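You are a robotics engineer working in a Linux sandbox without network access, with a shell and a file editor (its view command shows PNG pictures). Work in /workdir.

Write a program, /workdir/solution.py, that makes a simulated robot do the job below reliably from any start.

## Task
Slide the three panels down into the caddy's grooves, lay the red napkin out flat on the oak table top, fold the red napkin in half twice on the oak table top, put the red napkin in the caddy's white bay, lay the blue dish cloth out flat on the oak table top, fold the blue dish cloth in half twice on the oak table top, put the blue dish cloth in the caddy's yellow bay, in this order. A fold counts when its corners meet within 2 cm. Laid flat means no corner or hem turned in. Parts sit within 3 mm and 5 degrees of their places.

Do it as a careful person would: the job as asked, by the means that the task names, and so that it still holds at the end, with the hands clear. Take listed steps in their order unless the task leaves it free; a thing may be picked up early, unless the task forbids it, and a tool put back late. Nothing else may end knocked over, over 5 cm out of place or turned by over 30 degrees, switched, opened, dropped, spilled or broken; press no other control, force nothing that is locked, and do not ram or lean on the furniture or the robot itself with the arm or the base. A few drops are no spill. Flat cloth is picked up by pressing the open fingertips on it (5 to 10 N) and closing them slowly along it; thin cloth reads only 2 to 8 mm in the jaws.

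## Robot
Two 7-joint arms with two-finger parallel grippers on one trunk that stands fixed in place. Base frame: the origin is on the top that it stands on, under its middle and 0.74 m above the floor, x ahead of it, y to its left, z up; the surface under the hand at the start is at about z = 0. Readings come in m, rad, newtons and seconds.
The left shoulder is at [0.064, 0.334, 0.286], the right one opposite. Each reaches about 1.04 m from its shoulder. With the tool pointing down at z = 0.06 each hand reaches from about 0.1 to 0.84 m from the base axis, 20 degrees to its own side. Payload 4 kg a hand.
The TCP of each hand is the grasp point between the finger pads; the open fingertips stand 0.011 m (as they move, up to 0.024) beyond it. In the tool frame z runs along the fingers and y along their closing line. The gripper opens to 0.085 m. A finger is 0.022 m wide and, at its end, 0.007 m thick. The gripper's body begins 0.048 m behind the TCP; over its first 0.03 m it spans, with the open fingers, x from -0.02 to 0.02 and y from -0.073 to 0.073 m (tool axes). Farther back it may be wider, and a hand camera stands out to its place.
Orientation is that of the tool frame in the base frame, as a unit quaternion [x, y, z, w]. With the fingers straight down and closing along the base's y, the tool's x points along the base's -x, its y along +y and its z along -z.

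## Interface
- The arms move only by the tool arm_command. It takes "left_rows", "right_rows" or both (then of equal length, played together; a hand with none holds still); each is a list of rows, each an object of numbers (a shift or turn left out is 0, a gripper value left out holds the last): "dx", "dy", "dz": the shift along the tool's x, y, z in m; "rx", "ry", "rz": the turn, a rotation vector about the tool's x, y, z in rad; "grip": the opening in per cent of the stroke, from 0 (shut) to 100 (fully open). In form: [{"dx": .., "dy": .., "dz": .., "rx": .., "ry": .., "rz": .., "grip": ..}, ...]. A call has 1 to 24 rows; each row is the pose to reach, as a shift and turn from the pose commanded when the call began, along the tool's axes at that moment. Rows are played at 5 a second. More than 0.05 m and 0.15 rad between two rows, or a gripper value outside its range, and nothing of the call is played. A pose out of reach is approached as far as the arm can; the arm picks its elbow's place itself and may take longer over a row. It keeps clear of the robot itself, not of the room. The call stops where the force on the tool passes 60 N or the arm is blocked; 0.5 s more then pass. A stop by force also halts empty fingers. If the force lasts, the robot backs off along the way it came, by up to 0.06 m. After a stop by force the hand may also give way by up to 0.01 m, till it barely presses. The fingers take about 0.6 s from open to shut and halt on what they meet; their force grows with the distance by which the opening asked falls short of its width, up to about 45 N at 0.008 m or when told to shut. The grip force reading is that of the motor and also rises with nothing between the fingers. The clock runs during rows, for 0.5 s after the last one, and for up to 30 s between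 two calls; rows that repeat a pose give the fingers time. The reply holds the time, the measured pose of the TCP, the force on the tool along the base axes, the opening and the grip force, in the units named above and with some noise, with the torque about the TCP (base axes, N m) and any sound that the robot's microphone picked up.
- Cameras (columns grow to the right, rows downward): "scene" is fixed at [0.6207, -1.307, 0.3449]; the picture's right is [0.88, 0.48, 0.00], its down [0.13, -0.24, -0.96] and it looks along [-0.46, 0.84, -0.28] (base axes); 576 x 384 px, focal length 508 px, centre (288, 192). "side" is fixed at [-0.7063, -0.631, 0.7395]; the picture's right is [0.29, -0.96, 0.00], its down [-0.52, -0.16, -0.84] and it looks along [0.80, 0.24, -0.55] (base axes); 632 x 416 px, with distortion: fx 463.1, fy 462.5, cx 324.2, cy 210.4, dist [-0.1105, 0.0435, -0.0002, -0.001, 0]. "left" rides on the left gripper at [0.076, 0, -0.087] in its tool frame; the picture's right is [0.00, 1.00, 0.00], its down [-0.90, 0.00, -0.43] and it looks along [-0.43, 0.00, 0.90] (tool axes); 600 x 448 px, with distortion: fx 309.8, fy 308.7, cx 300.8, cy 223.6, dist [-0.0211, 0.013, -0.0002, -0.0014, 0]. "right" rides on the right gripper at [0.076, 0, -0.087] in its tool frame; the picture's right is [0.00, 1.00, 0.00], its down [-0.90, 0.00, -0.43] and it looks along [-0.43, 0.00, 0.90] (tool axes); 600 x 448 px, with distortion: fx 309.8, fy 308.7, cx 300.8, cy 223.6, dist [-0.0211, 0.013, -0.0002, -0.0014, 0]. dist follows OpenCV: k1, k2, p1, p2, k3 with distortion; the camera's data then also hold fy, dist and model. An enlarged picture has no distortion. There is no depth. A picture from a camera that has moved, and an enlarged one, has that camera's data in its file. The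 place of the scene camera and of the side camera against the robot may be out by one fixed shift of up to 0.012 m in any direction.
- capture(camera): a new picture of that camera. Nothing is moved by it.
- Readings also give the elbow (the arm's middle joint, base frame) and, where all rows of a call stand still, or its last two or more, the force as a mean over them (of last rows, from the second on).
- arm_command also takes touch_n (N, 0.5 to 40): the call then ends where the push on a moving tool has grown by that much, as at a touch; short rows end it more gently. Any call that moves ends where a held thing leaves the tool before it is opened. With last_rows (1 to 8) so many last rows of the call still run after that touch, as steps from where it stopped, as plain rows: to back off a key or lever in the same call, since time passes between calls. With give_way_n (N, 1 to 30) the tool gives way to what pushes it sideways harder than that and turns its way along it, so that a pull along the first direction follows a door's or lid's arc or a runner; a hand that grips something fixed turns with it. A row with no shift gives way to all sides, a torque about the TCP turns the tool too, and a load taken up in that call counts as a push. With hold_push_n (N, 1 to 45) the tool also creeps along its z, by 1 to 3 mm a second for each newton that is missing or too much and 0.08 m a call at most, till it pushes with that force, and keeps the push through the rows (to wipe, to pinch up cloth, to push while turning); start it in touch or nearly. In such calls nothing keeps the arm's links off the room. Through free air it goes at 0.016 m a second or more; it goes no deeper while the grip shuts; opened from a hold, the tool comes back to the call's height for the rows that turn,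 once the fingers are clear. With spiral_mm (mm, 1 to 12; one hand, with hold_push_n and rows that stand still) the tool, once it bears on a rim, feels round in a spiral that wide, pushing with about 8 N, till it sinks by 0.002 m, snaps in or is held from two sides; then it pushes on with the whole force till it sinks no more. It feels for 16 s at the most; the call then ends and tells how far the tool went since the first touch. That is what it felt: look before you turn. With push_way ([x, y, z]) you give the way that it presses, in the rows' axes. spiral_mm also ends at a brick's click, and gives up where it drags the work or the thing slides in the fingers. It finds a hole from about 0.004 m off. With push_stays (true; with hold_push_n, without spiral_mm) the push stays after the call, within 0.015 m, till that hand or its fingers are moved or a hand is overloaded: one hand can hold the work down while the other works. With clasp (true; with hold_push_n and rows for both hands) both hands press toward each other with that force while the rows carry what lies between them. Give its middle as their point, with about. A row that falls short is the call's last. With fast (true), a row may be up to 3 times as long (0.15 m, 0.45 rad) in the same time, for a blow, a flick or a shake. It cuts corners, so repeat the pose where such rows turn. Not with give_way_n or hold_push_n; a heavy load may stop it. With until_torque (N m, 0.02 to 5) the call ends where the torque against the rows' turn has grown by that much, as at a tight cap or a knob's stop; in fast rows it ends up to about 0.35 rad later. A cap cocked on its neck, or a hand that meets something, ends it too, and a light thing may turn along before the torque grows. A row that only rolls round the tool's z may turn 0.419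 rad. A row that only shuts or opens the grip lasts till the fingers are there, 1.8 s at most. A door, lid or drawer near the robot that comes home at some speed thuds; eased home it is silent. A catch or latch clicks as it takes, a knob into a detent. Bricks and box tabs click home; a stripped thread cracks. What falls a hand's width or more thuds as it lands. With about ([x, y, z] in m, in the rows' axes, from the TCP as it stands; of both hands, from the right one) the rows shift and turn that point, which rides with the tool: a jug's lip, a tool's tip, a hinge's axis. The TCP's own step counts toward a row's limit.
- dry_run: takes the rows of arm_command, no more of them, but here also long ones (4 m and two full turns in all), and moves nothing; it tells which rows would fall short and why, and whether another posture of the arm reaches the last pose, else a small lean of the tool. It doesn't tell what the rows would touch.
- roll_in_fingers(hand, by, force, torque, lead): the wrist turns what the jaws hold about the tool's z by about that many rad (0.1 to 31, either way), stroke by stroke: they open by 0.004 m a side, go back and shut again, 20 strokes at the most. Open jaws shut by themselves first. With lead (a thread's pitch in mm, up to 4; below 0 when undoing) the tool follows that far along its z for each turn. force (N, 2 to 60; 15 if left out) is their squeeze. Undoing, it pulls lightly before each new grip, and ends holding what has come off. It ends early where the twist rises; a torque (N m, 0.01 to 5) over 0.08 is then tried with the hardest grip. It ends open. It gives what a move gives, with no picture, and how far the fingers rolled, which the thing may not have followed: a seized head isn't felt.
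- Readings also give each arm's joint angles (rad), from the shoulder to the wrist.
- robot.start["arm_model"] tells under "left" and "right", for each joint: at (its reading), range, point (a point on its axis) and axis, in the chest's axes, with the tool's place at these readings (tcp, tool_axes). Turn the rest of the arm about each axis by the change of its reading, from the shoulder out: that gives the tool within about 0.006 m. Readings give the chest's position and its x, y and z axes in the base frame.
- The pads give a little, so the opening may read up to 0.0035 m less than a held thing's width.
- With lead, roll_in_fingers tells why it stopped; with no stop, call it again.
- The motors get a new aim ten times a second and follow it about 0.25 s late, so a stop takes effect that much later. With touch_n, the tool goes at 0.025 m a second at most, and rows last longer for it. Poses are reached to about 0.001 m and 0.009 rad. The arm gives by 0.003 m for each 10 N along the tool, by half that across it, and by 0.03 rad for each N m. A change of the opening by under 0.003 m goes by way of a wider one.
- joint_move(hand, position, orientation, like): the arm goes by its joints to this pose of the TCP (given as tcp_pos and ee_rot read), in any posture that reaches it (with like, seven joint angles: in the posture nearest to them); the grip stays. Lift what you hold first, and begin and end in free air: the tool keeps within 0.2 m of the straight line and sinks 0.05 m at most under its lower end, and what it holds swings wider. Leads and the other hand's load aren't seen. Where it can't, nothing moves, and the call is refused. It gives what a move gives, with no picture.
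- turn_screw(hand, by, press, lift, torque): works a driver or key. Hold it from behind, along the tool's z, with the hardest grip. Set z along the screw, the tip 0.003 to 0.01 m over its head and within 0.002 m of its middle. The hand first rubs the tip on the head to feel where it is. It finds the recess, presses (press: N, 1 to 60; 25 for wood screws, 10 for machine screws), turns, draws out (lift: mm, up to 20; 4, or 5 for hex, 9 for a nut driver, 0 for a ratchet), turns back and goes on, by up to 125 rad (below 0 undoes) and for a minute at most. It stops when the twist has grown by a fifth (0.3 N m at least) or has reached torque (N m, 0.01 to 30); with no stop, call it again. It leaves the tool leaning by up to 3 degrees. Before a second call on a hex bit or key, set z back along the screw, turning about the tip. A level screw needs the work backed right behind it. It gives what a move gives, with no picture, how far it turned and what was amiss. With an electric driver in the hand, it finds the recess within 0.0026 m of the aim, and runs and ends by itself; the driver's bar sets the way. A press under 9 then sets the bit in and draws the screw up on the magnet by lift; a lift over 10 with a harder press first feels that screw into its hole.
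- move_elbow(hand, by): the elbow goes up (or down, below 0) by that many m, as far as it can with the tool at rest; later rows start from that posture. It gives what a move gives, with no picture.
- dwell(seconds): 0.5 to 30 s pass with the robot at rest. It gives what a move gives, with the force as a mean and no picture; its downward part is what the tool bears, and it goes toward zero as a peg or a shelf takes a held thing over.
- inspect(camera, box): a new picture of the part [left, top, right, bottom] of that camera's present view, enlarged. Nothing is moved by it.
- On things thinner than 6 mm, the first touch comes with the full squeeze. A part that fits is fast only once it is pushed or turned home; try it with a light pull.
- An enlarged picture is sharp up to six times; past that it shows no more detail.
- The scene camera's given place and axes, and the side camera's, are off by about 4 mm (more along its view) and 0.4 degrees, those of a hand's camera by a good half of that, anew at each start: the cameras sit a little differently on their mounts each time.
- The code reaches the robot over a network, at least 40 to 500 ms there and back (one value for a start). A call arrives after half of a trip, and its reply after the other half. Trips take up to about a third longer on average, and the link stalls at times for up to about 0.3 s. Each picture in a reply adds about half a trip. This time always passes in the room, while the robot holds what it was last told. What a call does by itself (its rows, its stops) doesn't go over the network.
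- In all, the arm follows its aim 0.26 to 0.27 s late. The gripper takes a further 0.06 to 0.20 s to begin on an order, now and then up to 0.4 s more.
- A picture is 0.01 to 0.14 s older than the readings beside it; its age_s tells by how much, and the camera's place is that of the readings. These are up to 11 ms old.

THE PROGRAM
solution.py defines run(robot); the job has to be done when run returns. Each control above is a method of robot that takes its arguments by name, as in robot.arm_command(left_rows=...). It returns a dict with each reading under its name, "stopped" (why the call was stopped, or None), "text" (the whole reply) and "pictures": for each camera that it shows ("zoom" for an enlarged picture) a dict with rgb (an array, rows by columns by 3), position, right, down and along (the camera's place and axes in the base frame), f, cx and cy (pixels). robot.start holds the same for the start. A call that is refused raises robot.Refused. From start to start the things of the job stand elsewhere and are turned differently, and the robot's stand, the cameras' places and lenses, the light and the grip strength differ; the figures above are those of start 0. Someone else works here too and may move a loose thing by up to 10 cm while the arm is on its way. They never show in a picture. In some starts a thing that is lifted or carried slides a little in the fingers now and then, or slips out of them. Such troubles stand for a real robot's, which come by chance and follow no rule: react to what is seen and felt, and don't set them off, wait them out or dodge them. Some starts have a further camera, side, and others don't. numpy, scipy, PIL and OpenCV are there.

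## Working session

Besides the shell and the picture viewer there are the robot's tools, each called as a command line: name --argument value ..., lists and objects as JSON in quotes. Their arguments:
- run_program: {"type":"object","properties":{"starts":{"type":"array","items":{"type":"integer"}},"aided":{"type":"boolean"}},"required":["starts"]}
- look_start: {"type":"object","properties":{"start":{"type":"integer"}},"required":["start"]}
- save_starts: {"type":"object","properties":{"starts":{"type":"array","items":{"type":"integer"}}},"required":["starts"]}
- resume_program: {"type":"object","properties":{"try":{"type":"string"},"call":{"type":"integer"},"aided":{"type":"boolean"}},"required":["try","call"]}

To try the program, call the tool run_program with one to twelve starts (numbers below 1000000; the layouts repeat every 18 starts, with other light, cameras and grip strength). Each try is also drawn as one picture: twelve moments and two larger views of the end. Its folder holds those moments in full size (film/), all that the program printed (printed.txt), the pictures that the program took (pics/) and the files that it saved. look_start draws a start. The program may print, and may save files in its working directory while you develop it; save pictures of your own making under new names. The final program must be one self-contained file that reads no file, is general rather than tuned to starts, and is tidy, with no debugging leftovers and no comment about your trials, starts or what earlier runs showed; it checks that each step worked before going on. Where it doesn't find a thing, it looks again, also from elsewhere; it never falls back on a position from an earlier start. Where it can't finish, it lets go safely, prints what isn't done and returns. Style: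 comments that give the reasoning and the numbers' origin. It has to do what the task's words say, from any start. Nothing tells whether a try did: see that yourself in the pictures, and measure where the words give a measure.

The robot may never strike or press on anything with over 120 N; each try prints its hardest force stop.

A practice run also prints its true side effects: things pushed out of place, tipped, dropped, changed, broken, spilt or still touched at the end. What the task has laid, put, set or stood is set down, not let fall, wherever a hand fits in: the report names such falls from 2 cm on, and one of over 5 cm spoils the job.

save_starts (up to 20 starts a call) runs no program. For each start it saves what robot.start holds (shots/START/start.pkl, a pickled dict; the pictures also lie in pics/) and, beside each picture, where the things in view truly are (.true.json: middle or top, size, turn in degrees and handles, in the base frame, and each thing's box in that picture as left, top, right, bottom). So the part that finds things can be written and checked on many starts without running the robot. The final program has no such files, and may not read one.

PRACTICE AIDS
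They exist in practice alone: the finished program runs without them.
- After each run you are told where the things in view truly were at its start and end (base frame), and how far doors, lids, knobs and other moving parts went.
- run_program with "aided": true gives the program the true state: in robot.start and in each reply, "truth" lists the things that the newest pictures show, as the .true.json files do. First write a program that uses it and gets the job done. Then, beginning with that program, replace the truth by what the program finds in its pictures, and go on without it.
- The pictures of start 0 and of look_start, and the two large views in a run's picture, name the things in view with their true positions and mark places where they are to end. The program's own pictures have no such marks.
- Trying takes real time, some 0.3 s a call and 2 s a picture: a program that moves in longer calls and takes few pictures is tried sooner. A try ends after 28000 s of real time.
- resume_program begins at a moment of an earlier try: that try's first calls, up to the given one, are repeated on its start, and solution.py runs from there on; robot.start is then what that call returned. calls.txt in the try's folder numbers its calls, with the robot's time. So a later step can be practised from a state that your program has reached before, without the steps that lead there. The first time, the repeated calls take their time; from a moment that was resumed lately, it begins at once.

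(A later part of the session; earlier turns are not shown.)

View /workdir/dev/v/a.jpg

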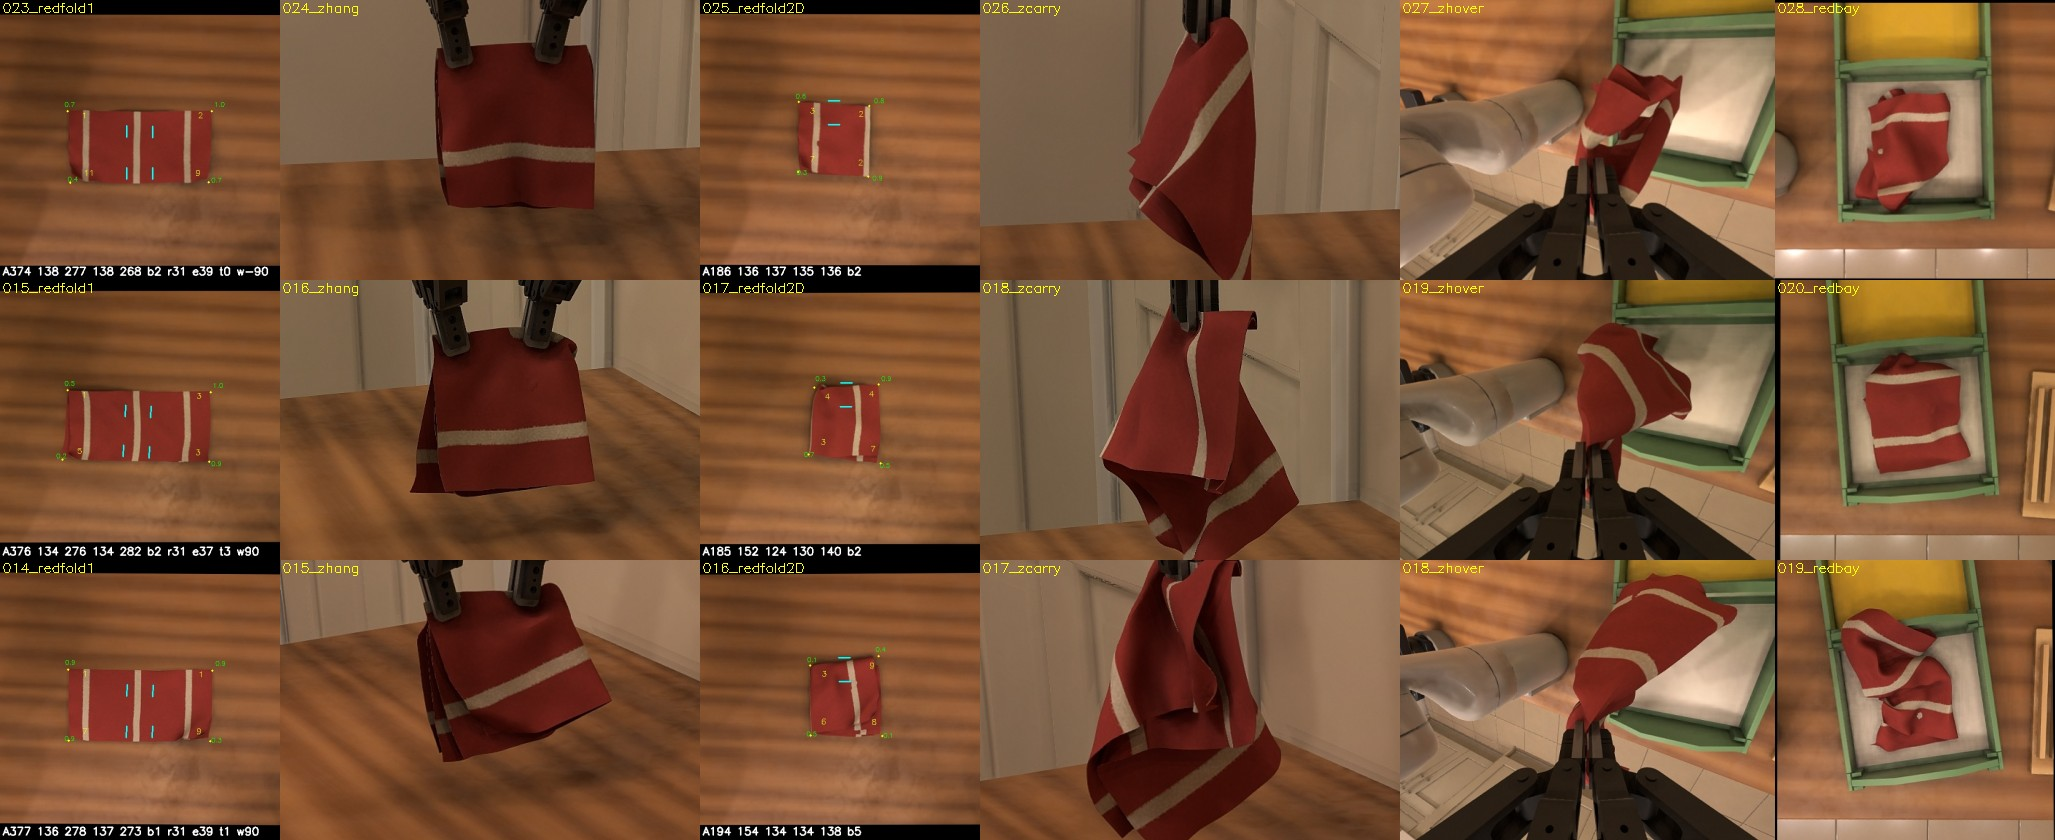

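```bash
cd /workdir && wc -l src/*.py dev/exp14.py
```

```text
  368 src/a_core.py
  196 src/b_see.py
  223 src/c_caddy.py
  357 src/d_panels.py
  441 src/e_cloth.py
   29 dev/exp14.py
 1614 total
```

```bash
cd /workdir && cat src/a_core.py
```

```text
from itertools import combinations, product

import cv2
import numpy as np
from scipy.optimize import least_squares, minimize
from scipy.spatial.transform import Rotation

# ---------------------------------------------------------------------------------------------
# Geometry. Metres, radians and newtons, in the base frame.
# ---------------------------------------------------------------------------------------------

HANDS = ('left', 'right')
OTHER = {'left': 'right', 'right': 'left'}
SIDE = {'left': 1, 'right': -1}
BASE = {'left': np.array([0.06, 0.33]), 'right': np.array([0.06, -0.33])}    # the arms' first axes
SHOULDER_Z, UPPER_ARM, FOREARM, HAND = 0.286, 0.42, 0.314, 0.31              # from the arm model
CAMERA = np.array([0.076, 0.0, -0.087])      # the hand camera in the tool frame
TIP = 0.025                                  # TCP height at which half-shut fingertips touch the table
STROKE = 0.085
EMPTY = 0.0005                               # shut jaws read up to 0.3 mm, one layer of cloth 0.7 mm
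WALL_X = 0.70                                # a wall stands behind the table's far edge
CRUISE = 0.17                                # TCP height that clears everything on the table
UPRIGHT = np.zeros(2)
X, Y = np.array([1.0, 0.0]), np.array([0.0, 1.0])
WORK = np.array([0.41, 0.0])                 # the middle of the free oak that both hands reach


class Trouble(Exception):
    """A move did not go as planned; the step that asked for it lets go and looks again."""


class GiveUp(Exception):
    """A step has used up its attempts."""


def unit(v):
    v = np.asarray(v, float)
    return v / (np.linalg.norm(v) + 1e-12)


def norm(v):
    return float(np.linalg.norm(v))


def perp(v):
    return np.array([-v[1], v[0]])


def heading(v):
    return float(np.arctan2(v[1], v[0]))


def direction(angle):
    return np.array([np.cos(angle), np.sin(angle)])


def wrap(angle, period=2 * np.pi):
    return (angle + period / 2) % period - period / 2


def turned(v, angle):
    return np.cos(angle) * np.asarray(v) + np.sin(angle) * perp(v)


def at(xy, z):
    return np.array([xy[0], xy[1], z], float)


class Pose:
    """A hand's pose: TCP, yaw, lean and jaw opening (None holds the last one).

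    At yaw 0 the jaws close along y and the camera is on the -x side. The lean is a level vector
    that points the way the wrist is tipped; its length is the angle from the vertical."""

    def __init__(self, p, yaw, lean=UPRIGHT, gap=None):
        self.p, self.yaw, self.lean, self.gap = np.array(p, float), yaw, np.array(lean, float), gap

    @property
    def R(self):
        tip = Rotation.from_rotvec(at(perp(self.lean), 0)) * Rotation.from_rotvec([0, 0, self.yaw])
        return tip.as_matrix() @ np.diag([-1.0, 1.0, -1.0])

    @classmethod
    def from_axes(cls, p, R, gap=None):
        pose = cls(p, 0.0, unit(-R[:2, 2]) * np.arccos(np.clip(-R[2, 2], -1, 1)), gap)
        return pose.but(yaw=-Rotation.from_matrix(pose.R.T @ R).as_rotvec()[2])

    def but(self, xy=None, z=None, shift=(0, 0), rise=0.0, **changes):
        p = at(self.p if xy is None else xy, self.p[2] if z is None else z) + at(shift, rise)
        return Pose(**{'p': p, 'yaw': self.yaw, 'lean': self.lean, 'gap': self.gap, **changes})

    def toward(self, other, f):
        return Pose(self.p + f * (other.p - self.p), self.yaw + f * (other.yaw - self.yaw),
                    self.lean + f * (other.lean - self.lean), other.gap)


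def finger_length(gap):
    """How far the fingertips stand beyond the TCP: they swing on 57 mm links, back by 13 mm when open."""
    return 0.0245 - 0.057 * (1 - np.sqrt(1 - (gap / 0.114 - 0.09) ** 2))


def fingertips(xy, height, yaw, lean=UPRIGHT, gap=None):
    """The pose that puts the fingertips over xy, that high above the table."""
    pose = Pose(at(xy, height), yaw, lean, gap)
    return pose.but(p=pose.p - finger_length(gap or 0.0) * pose.R[:, 2])


def wrist(pose):
    return pose.p - HAND * pose.R[:, 2]


def elbow(hand, pose):
    """The arm carries its elbow up."""
    shoulder = at(BASE[hand], SHOULDER_Z)
    span, u = norm(wrist(pose) - shoulder), unit(wrist(pose) - shoulder)
    along = np.clip((UPPER_ARM ** 2 - FOREARM ** 2 + span ** 2) / (2 * span), -UPPER_ARM, UPPER_ARM)
    return shoulder + along * u + np.sqrt(UPPER_ARM ** 2 - along ** 2) * unit([0, 0, 1] - u[2] * u)


def bearing(hand, pose):
    return heading(wrist(pose)[:2] - BASE[hand])


def yaw_range(hand, pose):
    """The last joint has one turn of travel, which ends where the camera faces the arm's base."""
    return bearing(hand, pose) + 0.17, bearing(hand, pose) + 2 * np.pi - 0.17


def joint_angles(hand, pose):
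    """The posture with the elbow up, exact for a hand that leans in the arm's plane."""
    upper, fore = elbow(hand, pose) - at(BASE[hand], SHOULDER_Z), wrist(pose) - elbow(hand, pose)
    turn = bearing(hand, pose)
    bends = [np.arccos(np.clip(unit(a) @ unit(b), -1, 1)) for a, b in ((upper, fore), (fore, pose.R[:, 2]))]
    return [-SIDE[hand] * turn, np.arctan2(upper[:2] @ direction(turn), upper[2]), 0.0, bends[0], 0.0, bends[1],
            SIDE[hand] * (turn + np.pi - pose.yaw)]


def reachable(hand, pose, slack=0.0):
    """The elbow's range keeps the wrist 0.25 to 0.72 m from the shoulder, and the wrist bends by 2.04 rad at most."""
    low, high = yaw_range(hand, pose)
    far = max(wrist(pose)[0] + 0.06, (pose.p + pose.R @ CAMERA)[0] + 0.04)
    near = min(norm(p[:2] - BASE[hand]) for p in (pose.p, wrist(pose)))
    span = norm(wrist(pose) - at(BASE[hand], SHOULDER_Z))
    return (0.26 < span < 0.71 and near > 0.13 and far < WALL_X and low - slack <= pose.yaw <= high + slack
            and joint_angles(hand, pose)[5] < 2.02)


def ease(hand, pose):
    """How far the wrist is from the end of its reach, and from where the arm starts to twist."""
    return min(0.71 - norm(wrist(pose) - at(BASE[hand], SHOULDER_Z)), norm(wrist(pose)[:2] - BASE[hand]) - 0.25)


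def round_base(hand, a, b):
    """Waypoints from a to b. A wide swing keeps 0.4 m from the arm's base: nearer in, the arm twists its elbow aside."""
    turn = bearing(hand, b) - bearing(hand, a)
    way = []
    for f in (0.1, 0.3, 0.5, 0.7, 0.9):
        pose = a.toward(b, f)
        offset, least = wrist(pose)[:2] - BASE[hand], min(0.4, 0.45 * abs(turn)) * (1.0 if 0.2 < f < 0.8 else 0.85)
        way.append(pose if norm(offset) > least else pose.but(shift=least * direction(bearing(hand, a) + f * turn) - offset))
    return way + [b]


def yaws_for(hand, xy, closing, lean=UPRIGHT, z=TIP):
    """The yaws at which the hand can stand at xy with its jaws closing along the given line."""
    yaws = heading(closing) + np.pi / 2 + np.pi * np.arange(-3, 4)
    return [yaw for yaw in yaws if reachable(hand, Pose(at(xy, z), yaw, lean))]


# Spheres (x, y, z, radius; tool frame) round fingers, knuckles, wrist and camera housing.
HAND_BALLS = np.array([
    [0, 0.03, -0.005, 0.02], [0, -0.03, -0.005, 0.02], [0, 0.047, -0.06, 0.027], [0, -0.047, -0.06, 0.027],
    [0, 0, -0.1, 0.045], [0, 0, -0.15, 0.047], [0, 0, -0.2, 0.047], [0, 0, -0.25, 0.047], [0, 0, -0.31, 0.06],
    [0.078, 0, -0.095, 0.04], [0.055, 0.028, -0.165, 0.027], [0.055, -0.028, -0.165, 0.027]])


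def arm_balls(hand, pose):
    """Spheres along a whole arm."""
    w, e, shoulder = wrist(pose), elbow(hand, pose), at(BASE[hand], SHOULDER_Z)
    t = np.linspace(0, 1, 7)[1:, None]
    centres = np.vstack([pose.p + HAND_BALLS[:, :3] @ pose.R.T, w + (e - w) * t, e + (shoulder - e) * t])
    return centres, np.r_[HAND_BALLS[:, 3], [0.048] * 12]


def clearance(poses):
    """The least distance between the two arms. The robot's own guard leaves out the hand cameras."""
    (a, ra), (b, rb) = (arm_balls(hand, poses[hand]) for hand in HANDS)
    return (np.linalg.norm(a[:, None] - b[None], axis=2) - ra[:, None] - rb[None]).min()


# ---------------------------------------------------------------------------------------------
# Moving the arms
# ---------------------------------------------------------------------------------------------

PARKED = {'left': Pose([0.38, 0.38, 0.3], 1.25 * np.pi, gap=STROKE),
          'right': Pose([0.40, -0.38, 0.3], 0.75 * np.pi, gap=STROKE)}


class Arms:
    """Turns waypoints in the base frame into arm_command rows and keeps the latest readings."""

    def __init__(self, robot):
        self.robot, self.reading = robot, robot.start
        self.camera_error, self.oak = {}, {}

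    def call(self, control, **arguments):
        try:
            reply = getattr(self.robot, control)(**arguments)
        except self.robot.Refused as refusal:
            raise Trouble('%s refused: %s' % (control, refusal))
        if 'left_tcp_pos' in reply:
            self.reading = reply
        dev_call(self, control, reply)  #DEV
        return reply

    def width(self, hand):
        return self.reading[hand + '_gripper_width']

    def holding(self):
        return [hand for hand in HANDS if self.width(hand) > EMPTY and self.reading[hand + '_grip_force'] > 5]

    def force(self, hand):
        return np.array(self.reading.get(hand + '_mean force', self.reading[hand + '_ft_force']), float)

    def frame(self, hand):
        return np.array(self.reading[hand + '_tcp_pos'], float), Rotation.from_quat(self.reading[hand + '_ee_rot']).as_matrix()

    def pose(self, hand):
        pose = Pose.from_axes(*self.frame(hand))
        # The last joint's reading tells which of the yaws a full turn apart this one is.
        rough = bearing(hand, pose) + np.pi - SIDE[hand] * self.reading[hand + '_joint angles'][6]
        return pose.but(yaw=rough + wrap(pose.yaw - rough))

    def poses(self):
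        return {hand: self.pose(hand) for hand in HANDS}

    @staticmethod
    def rows_between(start, ways, step):
        """Cuts waypoints (a pose or a list for each hand) into rows within the 0.05 m, 0.15 rad limit."""
        ways = {hand: way if isinstance(way, list) else [way] for hand, way in ways.items()}
        rows, now = [], start
        for k in range(max(map(len, ways.values()))):
            goal = {hand: way[min(k, len(way) - 1)] for hand, way in ways.items()}
            count = max(max(norm(g.p - now[h].p) / step, np.hypot(g.yaw - now[h].yaw, norm(g.lean - now[h].lean)) / 0.13)
                        for h, g in goal.items())
            count = max(1, int(np.ceil(count)))
            rows += [{h: now[h].toward(g, i / count) for h, g in goal.items()} for i in range(1, count + 1)]
            now = goal
        return rows

    @staticmethod
    def keeps_apart(start, rows, room):
        """True if the arms stay that far apart, or at least come no nearer than they start."""
        room = min(room, clearance(start) - 0.003)
        return all(clearance({**start, **row}) >= room for row in rows)

    def move(self, ways, step=0.04, **options):
        """Plays the waypoints at `step` metres a row (5 rows a second). Returns True if a touch ended it."""
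        rows = self.rows_between(self.poses(), ways, step)
        if not self.keeps_apart(self.poses(), rows, 0.005):
            raise Trouble('the arms would meet')
        while rows:
            part = rows[:int(np.ceil(len(rows) / np.ceil(len(rows) / 24)))]
            holding = self.holding()
            commands = {hand + '_rows': [self.row(hand, row[hand]) for row in part] for hand in ways}
            stopped = self.call('arm_command', **commands, **options)['stopped']
            off = [max(norm(self.pose(hand).p - row[hand].p) for hand in ways) for row in part]
            if stopped and 'as much as was asked' in stopped:
                return True
            if stopped and 'left the tool' in stopped and holding and holding == self.holding():
                # A loop of cloth has only slid down to one layer: go on from where the hands stand.
                rows = rows[min(int(np.argmin(off)) + 1, len(rows) - 1):]
                rows = self.rows_between(self.poses(), rows[0], step) + rows[1:]
            elif stopped or (off[-1] > (0.015 if len(part) == len(rows) else 0.05) and 'hold_push_n' not in options):
                raise Trouble(stopped or 'a hand fell short')
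            else:
                rows = rows[len(part):]
        return False

    def row(self, hand, pose):
        p, R = self.frame(hand)
        values = np.r_[R.T @ (pose.p - p), Rotation.from_matrix(R.T @ pose.R).as_rotvec()]
        row = dict(zip(('dx', 'dy', 'dz', 'rx', 'ry', 'rz'), map(float, values)))
        if pose.gap is not None:
            row['grip'] = float(np.clip(100 * pose.gap / STROKE, 0, 100))
        return row

    def travel(self, goals):
        """Takes the hands up, across and to their goals, in the first order that keeps the arms apart."""
        now = self.poses()
        up = {h: now[h].but(z=max(now[h].p[2], CRUISE)) for h in HANDS}
        over = {h: g.but(z=max(g.p[2], CRUISE)) for h, g in goals.items()}
        over = {**up, **over}
        aside = {h: PARKED[h].but(yaw=up[h].yaw, gap=None) for h in HANDS}
        swung = {h: PARKED[h].but(yaw=over[h].yaw, gap=None) for h in HANDS}
        plans = [[over]]
        for first in HANDS:
            second = OTHER[first]
            plans.append([{first: over[first], second: up[second]}, over])
            plans.append([{first: up[first], second: aside[second]}, {first: over[first], second: swung[second]}, over])
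        plans += [[aside, swung, {first: over[first], OTHER[first]: swung[OTHER[first]]}, over] for first in HANDS]
        ends = [{**over, **goals}] if any(g.p[2] < CRUISE for g in goals.values()) else []
        lift = [up] if any(now[h].p[2] < CRUISE - 0.005 for h in HANDS) else []
        room = min(0.03, clearance({**over, **goals}) - 0.003)
        options = []
        for plan in plans:
            ways = {h: [stage[h] for stage in lift] for h in HANDS}
            for a, b in zip([up] + plan, plan):
                swings = any(abs(bearing(h, b[h]) - bearing(h, a[h])) > 0.5 for h in HANDS)
                ways = {h: ways[h] + (round_base(h, a[h], b[h]) if swings else [b[h]]) for h in HANDS}
            ways = {h: ways[h] + [stage[h] for stage in ends] for h in HANDS}
            rows = self.rows_between(now, ways, 0.045)
            if self.keeps_apart(now, rows, room):
                options.append((len(rows), ways))
                if plan is plans[0]:
                    break
        if not options and clearance(now) < 0.04:
            away = 0.03 * unit((now['left'].p - now['right'].p)[:2])
            self.move({h: now[h].but(shift=SIDE[h] * away, rise=0.02) for h in HANDS}, step=0.02)
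            return self.travel(goals)
        if not options:
            raise Trouble('no way past the other arm')
        self.move(min(options, key=lambda option: option[0])[1], step=0.045)

    def untwist(self, hand, pose):
        """The arm picks its elbow's place itself. If that has wandered aside, goes to the pose with the elbow up."""
        angles = self.reading[hand + '_joint angles']
        if abs(angles[2]) > 1.5 or norm(self.reading[hand + '_elbow'] - elbow(hand, self.pose(hand))) > 0.12:
            say('UNTWIST', hand, angles)  #DEV
            self.call('joint_move', hand=hand, position=pose.p.tolist(), orientation=Rotation.from_matrix(pose.R).as_quat().tolist(),
                      like=[float(angle) for angle in joint_angles(hand, pose)])
            say('UNTWISTED', self.reading[hand + '_joint angles'])  #DEV

    def park(self):
        """Takes the empty hands up and aside, also from a posture in which plain rows fall short."""
        try:
            self.travel({hand: PARKED[hand].but(gap=None) for hand in HANDS})
        except Trouble as trouble:
            say('PARK', trouble)  #DEV
        for hand in HANDS:
            self.untwist(hand, PARKED[hand])

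    def picture(self, camera, box=None):
        if box is None:
            picture = self.call('capture', camera=camera)['pictures'][camera]
        else:
            picture = self.call('inspect', camera=camera, box=[int(v) for v in box])['pictures']['zoom']
        # A camera's first picture is a wide one; a later close-up may show too little oak to go by.
        own = oak_tints(picture['rgb'])
        first = self.oak.setdefault(camera, own)
        oak = (first[0], first[1], max(first[2], own[2]))      # the exposure adapts from picture to picture
        return corrected({**picture, 'oak': oak}, self.camera_error.get(camera, np.zeros(6)))

    def look_down(self, hand, xy, height, yaw):
        """A picture from above xy, or as near to there as the arm gets. The frame's upper part is clear of the fingers."""
        gap = None if hand in self.holding() else STROKE
        views = (Pose(at(xy + pull * unit(PARKED[hand].p[:2] - xy), height), yaw + turn, 0.2 * direction(yaw + turn), gap)
                 for pull in np.arange(0, 0.6, 0.02) for turn in np.pi * np.array([0, 1, -1, 0.5, -0.5]))
        pose = next(pose for pose in (view.but(p=view.p - view.R @ CAMERA) for view in views) if reachable(hand, pose))
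        self.travel({hand: pose, OTHER[hand]: PARKED[OTHER[hand]]})
        self.untwist(hand, pose)
        self.untwist(OTHER[hand], PARKED[OTHER[hand]])
        self.move({hand: pose})      # one row at rest, so that picture and readings agree
        return self.picture(hand, [122, 0, 478, 266])

    def bear(self, hand, way, push, step=0.04):
        """Plays the waypoints while the tool keeps up that push straight down."""
        self.move({hand: way}, step, hold_push_n=push, push_way=(-self.frame(hand)[1][2]).tolist())
```

```bash
cd /workdir && cat src/e_cloth.py | head -250
```

```text
# ---------------------------------------------------------------------------------------------
# Cloth
# ---------------------------------------------------------------------------------------------

CLOTH = 0.275                    # a cloth's side, measured in pictures
PINCH = 0.05                     # the opening from which a pinch starts
TABLE = ((0.41, 0.0), (0.37, 0.25), (0.35, -0.8), (0.45, -0.42), (0.15, -0.6), (0.15, 0.0), (0.1, -0.85))      # views of all of it
ASIDE = {hand: PARKED[hand].but(shift=0.1 * SIDE[hand] * Y) for hand in HANDS}      # out of the other arm's way


def turned_in(quad):
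    """The corners that do not lie out. Bowed hems leave true corners up to 9 mm short of the fitted ones."""
    return np.flatnonzero((quad.missing > 0.011) | (quad.missing > 0.006) & (quad.blunt > 0.014))


def neat_folds(cloth):
    """0 for a cloth that lies flat, 1 or 2 if it is neatly halved that often, else None."""
    quad = cloth.quad()
    if quad is None:
        return None
    short, long = np.sort(quad.sides).reshape(2, 2)
    if short.min() > CLOTH - 0.01 and quad.bulge < 0.005 and not len(turned_in(quad)):
        return 0
    # Corners 20 mm apart would make the folded cloth 10 mm wider.
    if short.max() < CLOTH / 2 + 0.012 and short.min() > CLOTH / 2 - 0.015 and quad.bulge < 0.008 and np.abs(quad.missing).max() < 0.015:
        return 1 if long.min() > CLOTH - 0.012 else 2 if long.max() < CLOTH / 2 + 0.018 else None
    return None


class ClothJob:
    """Lays one cloth flat, folds it twice and puts it away."""

    def __init__(self, arms, panels, colour):
        self.arms, self.panels, self.colour = arms, panels, colour
        self.place = WORK            # where the cloth should be
        self.folds = -1              # the folds seen since it last lay flat; -1 till then
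        self.spines = []             # the side of the cloth that each fold is on
        self.let_go_at, self.strokes = [], []
        self.widest, self.stalls, self.lifts = 0.0, 0, 0
        self.dice = np.random.default_rng(0)

    # Looking

    def view(self, xy):
        far = abs(xy[1]) > 0.5
        picture = self.arms.look_down('left' if xy[1] > 0.15 else 'right', xy, 0.5 if far else 0.6, np.pi / 2 if far else np.pi)
        cloth = Cloth(TopView(picture, xy, 0.27), self.colour)
        cloth.name = keep(picture, self.colour + DEV.pop('tag', '')); draw(cloth)  #DEV
        return cloth

    def look(self):
        """The cloth from above: where it should be, else anywhere on the table."""
        for xy in (self.place, *TABLE):
            cloth = self.view(np.array(xy))
            for _ in range(2):
                if cloth.area and cloth.cut_off:
                    cloth = self.view(cloth.centre)
            if cloth.area and not cloth.cut_off:
                return cloth
            if (cloth.area or xy is TABLE[-1]) and self.unhook():
                raise Trouble('the cloth hung on a finger')
            if cloth.area:
                return cloth
        raise GiveUp('it is not to be seen')

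    def hooked(self, hand):
        """Whether the dye shows just beyond the shut fingers at two places further apart than the cloth is wide."""
        for xy in (ASIDE[hand].p, WORK):
            self.arms.travel({hand: Pose(at(xy, 0.42), np.pi, gap=0.0), OTHER[hand]: ASIDE[OTHER[hand]]})
            picture = self.arms.picture(hand, [220, 190, 380, 310])
            if dye_mask(picture['rgb'], picture['oak'], self.colour).mean() < 0.1:
                return False
        return True

    def unhook(self):
        """Now and then the cloth stays caught on an open finger. The other hand holds it down, to pull it off."""
        hand = next(filter(self.hooked, HANDS), None)
        if hand is not None:
            side, pin = SIDE[hand] * Y, fingertips(WORK, 0, np.pi, gap=0.0)
            self.arms.move({hand: [Pose(at(WORK - 0.15 * side, 0.38), np.pi), Pose(at(WORK + 0.17 * side, 0.04), np.pi)]})
            self.arms.travel({OTHER[hand]: pin.but(rise=0.05), hand: self.arms.pose(hand)})
            self.touch_down({OTHER[hand]: pin})
            self.arms.move({OTHER[hand]: [self.arms.pose(OTHER[hand])] * 5}, hold_push_n=10, push_stays=True)
            self.arms.move({hand: PARKED[hand]}, step=0.02)
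        return hand is not None

    # Taking hold and letting go

    def touch_down(self, poses):
        """From free air down to the table, gently for the last centimetre."""
        self.arms.move({h: p.but(rise=0.011) for h, p in poses.items()}, step=0.02)
        self.arms.move({h: p.but(rise=-0.012) for h, p in poses.items()}, step=0.004, touch_n=3)

    def pinch(self, poses, toward=UPRIGHT, steps=5):
        """Presses the open fingertips on the cloth and shuts them slowly. With `toward`, that finger stays put."""
        self.touch_down(poses)
        now = self.arms.poses()
        self.arms.move({h: [now[h].but(shift=toward * p.gap / 2 * (1 - f), rise=finger_length(p.gap * f) - finger_length(p.gap), gap=p.gap * f)
                            for f in (1, *np.linspace(1, 0, steps + 1), 0)] for h, p in poses.items()}, hold_push_n=7)
        state(self.arms, 'pinched')  #DEV
        if any(self.arms.width(hand) < EMPTY for hand in poses):
            raise Trouble('a pinch missed')

    def hover(self, poses, height=0.04):
        """Takes the hands over their poses; a hand without one goes aside."""
        idle = {hand: ASIDE[hand].but(yaw=np.clip(self.arms.pose(hand).yaw, 1.0, 5.0)) for hand in HANDS}
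        self.arms.travel({**idle, **{hand: pose.but(rise=height) for hand, pose in poses.items()}})

    def let_go(self, hands, gap=0.03):
        now = self.arms.poses()
        self.let_go_at = [now[hand].p[:2] for hand in hands]
        self.arms.move({h: [now[h].but(gap=gap * f) for f in (0.33, 0.67, 1, 1)] + [now[h].but(z=max(now[h].p[2], CRUISE), gap=gap)]
                        for h in hands})

    def free_hands(self):
        """After trouble: a cloth that still hangs from a hand is laid on the work place."""
        holding = self.arms.holding()
        keeps = [hand for hand in holding if self.arms.pose(hand).p[2] > 0.07][:1]
        if holding != keeps:
            self.let_go([hand for hand in holding if hand not in keeps])
        for hand in keeps:
            self.trail(hand)
        self.arms.park()

    # Laying flat

    def trail(self, hand):
        """Draws the cloth that hangs from one hand across the work place, which shakes out the heap."""
        yaw, side = np.clip(self.arms.pose(hand).yaw, 0.4 * np.pi, 1.55 * np.pi), SIDE[hand] * Y
        self.hover({hand: Pose(at(WORK + 0.2 * side, 0.4), yaw)}, 0.0)
        self.arms.move({hand: Pose(at(WORK - 0.18 * side, 0.032), yaw)}, step=0.035)
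        self.let_go([hand], PINCH)

    def pinch_at(self, hand, xy, closing):
        """The pinch at xy, on the table or a bay's floor, if the hand reaches it clear of caddy, panels and stand."""
        around = [self.panels.caddy, self.panels.stand] + self.panels.known()
        ground = min(self.panels.caddy.height(xy), FLOOR)
        for lean in np.outer((0, 0.25, 0.45), unit(xy - BASE[hand])):
            for yaw in sorted(yaws_for(hand, xy, closing, lean), key=lambda yaw: abs(yaw - np.pi)):
                pose = fingertips(xy, ground, yaw, lean, PINCH)
                body = pose.p + gripper_points(PINCH + 0.01) @ pose.R.T
                heights = np.max([thing.height(body[:, :2]) for thing in around if thing], 0)
                if abs(unit(lean) @ closing) < 0.3 and not (heights > np.maximum(body[:, 2], ground)).any():
                    return pose
        return None

    def drag_out(self, cloth):
        """Takes the cloth by its best corner, or else anywhere, and trails it over the work place."""
        # With both fingers on the cloth, a pinch takes the top layer alone; that undoes a fold.
        inset = 0.021 + 0.03 * (self.stalls and self.dice.random() < 0.5)
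        spots = [(tip.quality + 8 * cloth.view.sample(cloth.depth, tip.p + 0.06 * tip.inward) + (0.1 + 0.3 * bool(self.stalls)) * self.dice.random(),
                  tip.p + inset * tip.inward, tip.inward) for tip in cloth.tips()]
        spots += [(cloth.view.sample(cloth.depth, xy) - 1, xy, direction(self.dice.uniform(0, np.pi)))
                  for xy in self.dice.choice(cloth.points, 200)]
        hands = sorted(HANDS, key=lambda hand: norm(cloth.centre - BASE[hand]))
        grips = ((hand, self.pinch_at(hand, xy, closing)) for _, xy, closing in sorted(spots, key=lambda spot: -spot[0]) for hand in hands)
        hand, grip = next((pair for pair in grips if pair[1]), (None, None))
        if grip is None:
            raise GiveUp('it lies out of reach')
        draw(cloth, [(grip.p[:2], perp(direction(grip.yaw)), PINCH)], 'drag')  #DEV
        self.hover({hand: grip})
        self.pinch({hand: grip})
        self.place = WORK
        if self.panels.caddy.height(grip.p[:2]) and self.arms.move({hand: grip.but(z=0.12, gap=None)}, touch_n=6):
            self.let_go([hand])
            raise Trouble('the cloth is caught in the caddy')
        way = [grip.but(z=0.13, gap=None)]
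        if grip.p[1] < self.panels.caddy.xy[1] - BEAM:      # round the caddy's far end, so that it neither snags nor can fall in
            lane = max(0.52, self.panels.caddy.xy[0] + 0.34)
            yaw = np.clip(grip.yaw, 0.4 * np.pi, 1.55 * np.pi)
            way += [Pose([lane - 0.09, -0.76, 0.28], yaw), Pose([lane, -0.6, 0.33], yaw), Pose([lane, -0.35, 0.38], yaw)]
        self.arms.move({hand: way})
        self.trail(hand)

    def corner_pairs(self, cloth):
        """Pairs of tips, best first: a hem's length apart, with all the cloth to one side of them."""
        tips, pairs = cloth.tips(), []
        # What the fingers just held is often still bunched; what hung free has opened. Chance gets out of ruts.
        scores = [0.5 * tip.quality - 0.15 * any(norm(tip.p - p) < 0.06 for p in self.let_go_at)
                  + min(0.03 * self.lifts, 0.2) * self.dice.random() for tip in tips]
        for (a, first), (b, second) in combinations(zip(tips, scores), 2):
            length = norm(a.p - b.p) / CLOTH
            aside = (cloth.points - a.p) @ perp(unit(a.p - b.p))
            astride = min((aside > 0.01).mean(), (aside < -0.01).mean())
            if 0.5 < length < 1.3:
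                pairs.append((min(length, 0.95) - 4 * max(0, length - 1.04) - 2.5 * astride + first + second, a, b))
        return [pair[1:] for pair in sorted(pairs, key=lambda pair: -pair[0])]

    @staticmethod
    def lifting_rows(grips, body, flip):
        """Up from two pinches to where the cloth hangs free, turning the line between the hands to y.

        `body` is the side, +x or -x, to which the cloth would then lie from the hands."""
        middle, half = (grips['left'].p + grips['right'].p)[:2] / 2, (grips['left'].p - grips['right'].p)[:2] / 2
        turn = wrap(np.pi / 2 - heading(half))
        start, count = WORK + (-body if flip else body) * 0.18 * X, int(max(9 + 4 * flip, abs(turn) / 0.1 + 4))
        ways, twist = {}, 0.0
        for hand, grip in grips.items():
            ranges = np.array([yaw_range(hand, Pose(at(WORK + (x, 0.12 * SIDE[hand]), 0), 0)) for x in (-0.18, 0.18)])
            wanted = grip.yaw + turn + flip * body * SIDE[hand] * np.pi / 2      # the corners must point to the new side
            yaw = np.clip(wanted, ranges[:, 0].max(), ranges[:, 1].min())
            ways[hand], twist = [], twist + abs(yaw - wanted)
            for i in range(1, count + 1):
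                done = max(0, (i - 3) / (count - 3))
                xy = middle + (start - middle) * i / count + SIDE[hand] * 0.96 * turned(half, turn * done)
                ways[hand].append(Pose(at(xy, TIP + 0.32 * min(1, i / 8)), grip.yaw + (yaw - grip.yaw) * done))
        return ways, abs(turn), twist

    def plan_lift(self, cloth, a, b, flip):
        """The cheapest way to take two tips in two hands, as (grips, rows), or None."""
        plans = []
        for left, right in ((a, b), (b, a)):
            body = -np.sign((cloth.centre - left.p) @ perp(left.p - right.p))
            choices = [[fingertips(tip.p + 0.021 * tip.inward, 0, yaw, gap=PINCH) for yaw in yaws_for(hand, tip.p + 0.021 * tip.inward, tip.inward)]
                       for hand, tip in zip(HANDS, (left, right))]
            for pair in product(*choices):
                grips = dict(zip(HANDS, pair))
                ways, turn, twist = self.lifting_rows(grips, body, flip)
                if turn < 2.1 and all(reachable(h, pose, 0.1) for h in HANDS for pose in ways[h][2::3]):
                    stages = [grips, {h: grips[h].but(z=CRUISE) for h in HANDS}] + [{h: ways[h][i] for h in HANDS} for i in (3, 6, -1)]
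                    room = min(map(clearance, stages))
                    plans += [(0.5 * turn + 2 * twist + 20 * max(0, 0.05 - room), grips, ways)] * int(room > 0.015)
        return min(plans, key=lambda plan: plan[0])[1:] if plans else None

    def spread(self, cloth, flip):
        """Lifts the cloth by two corners, draws the hem taut and lays it down trailing, with `flip` on its other face."""
        arms, self.lifts = self.arms, self.lifts + 1
        plan = next(filter(None, (self.plan_lift(cloth, a, b, flip) for a, b in self.corner_pairs(cloth)[:4])), None)
        if plan is None:
            return self.drag_out(cloth)
        grips, ways = plan
        draw(cloth, [(g.p[:2], perp(direction(g.yaw)), PINCH) for g in grips.values()], 'flip' * flip)  #DEV
        self.hover(grips)
        self.pinch(grips)
        self.place, start = WORK, ways['left'][-1].p[0]
        arms.move(ways, step=0.048)
        if not arms.move({h: ways[h][-1].but(xy=(start, WORK[1] + SIDE[h] * 0.17)) for h in HANDS}, step=0.004, touch_n=2):
            raise Trouble('a corner has slipped')
        now, way = arms.poses(), np.sign(WORK[0] - start)
        half = (now['left'].p[1] - now['right'].p[1]) / 2 - 0.003
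        path = ((-0.18, 0.285), (0.075, 0.025), (0.105, 0.02), (0.115, 0.007))      # 45 degrees down, so it rolls out without slack
        arms.move({h: [fingertips(WORK + (way * x, SIDE[h] * half), z, now[h].yaw) for x, z in path] for h in HANDS}, step=0.03)
        self.let_go(HANDS)

    def iron(self, corner, inward, missing, stroke):
        """One finger pins the cloth on its diagonal while the other opens toward the corner.

        To 'plough', it starts behind a flap that lies on top and skims 2 mm high, which turns the flap
        out. To 'draw', it starts on the cloth next to the tip and pulls the last bend straight."""
        if stroke == 'plough':
```

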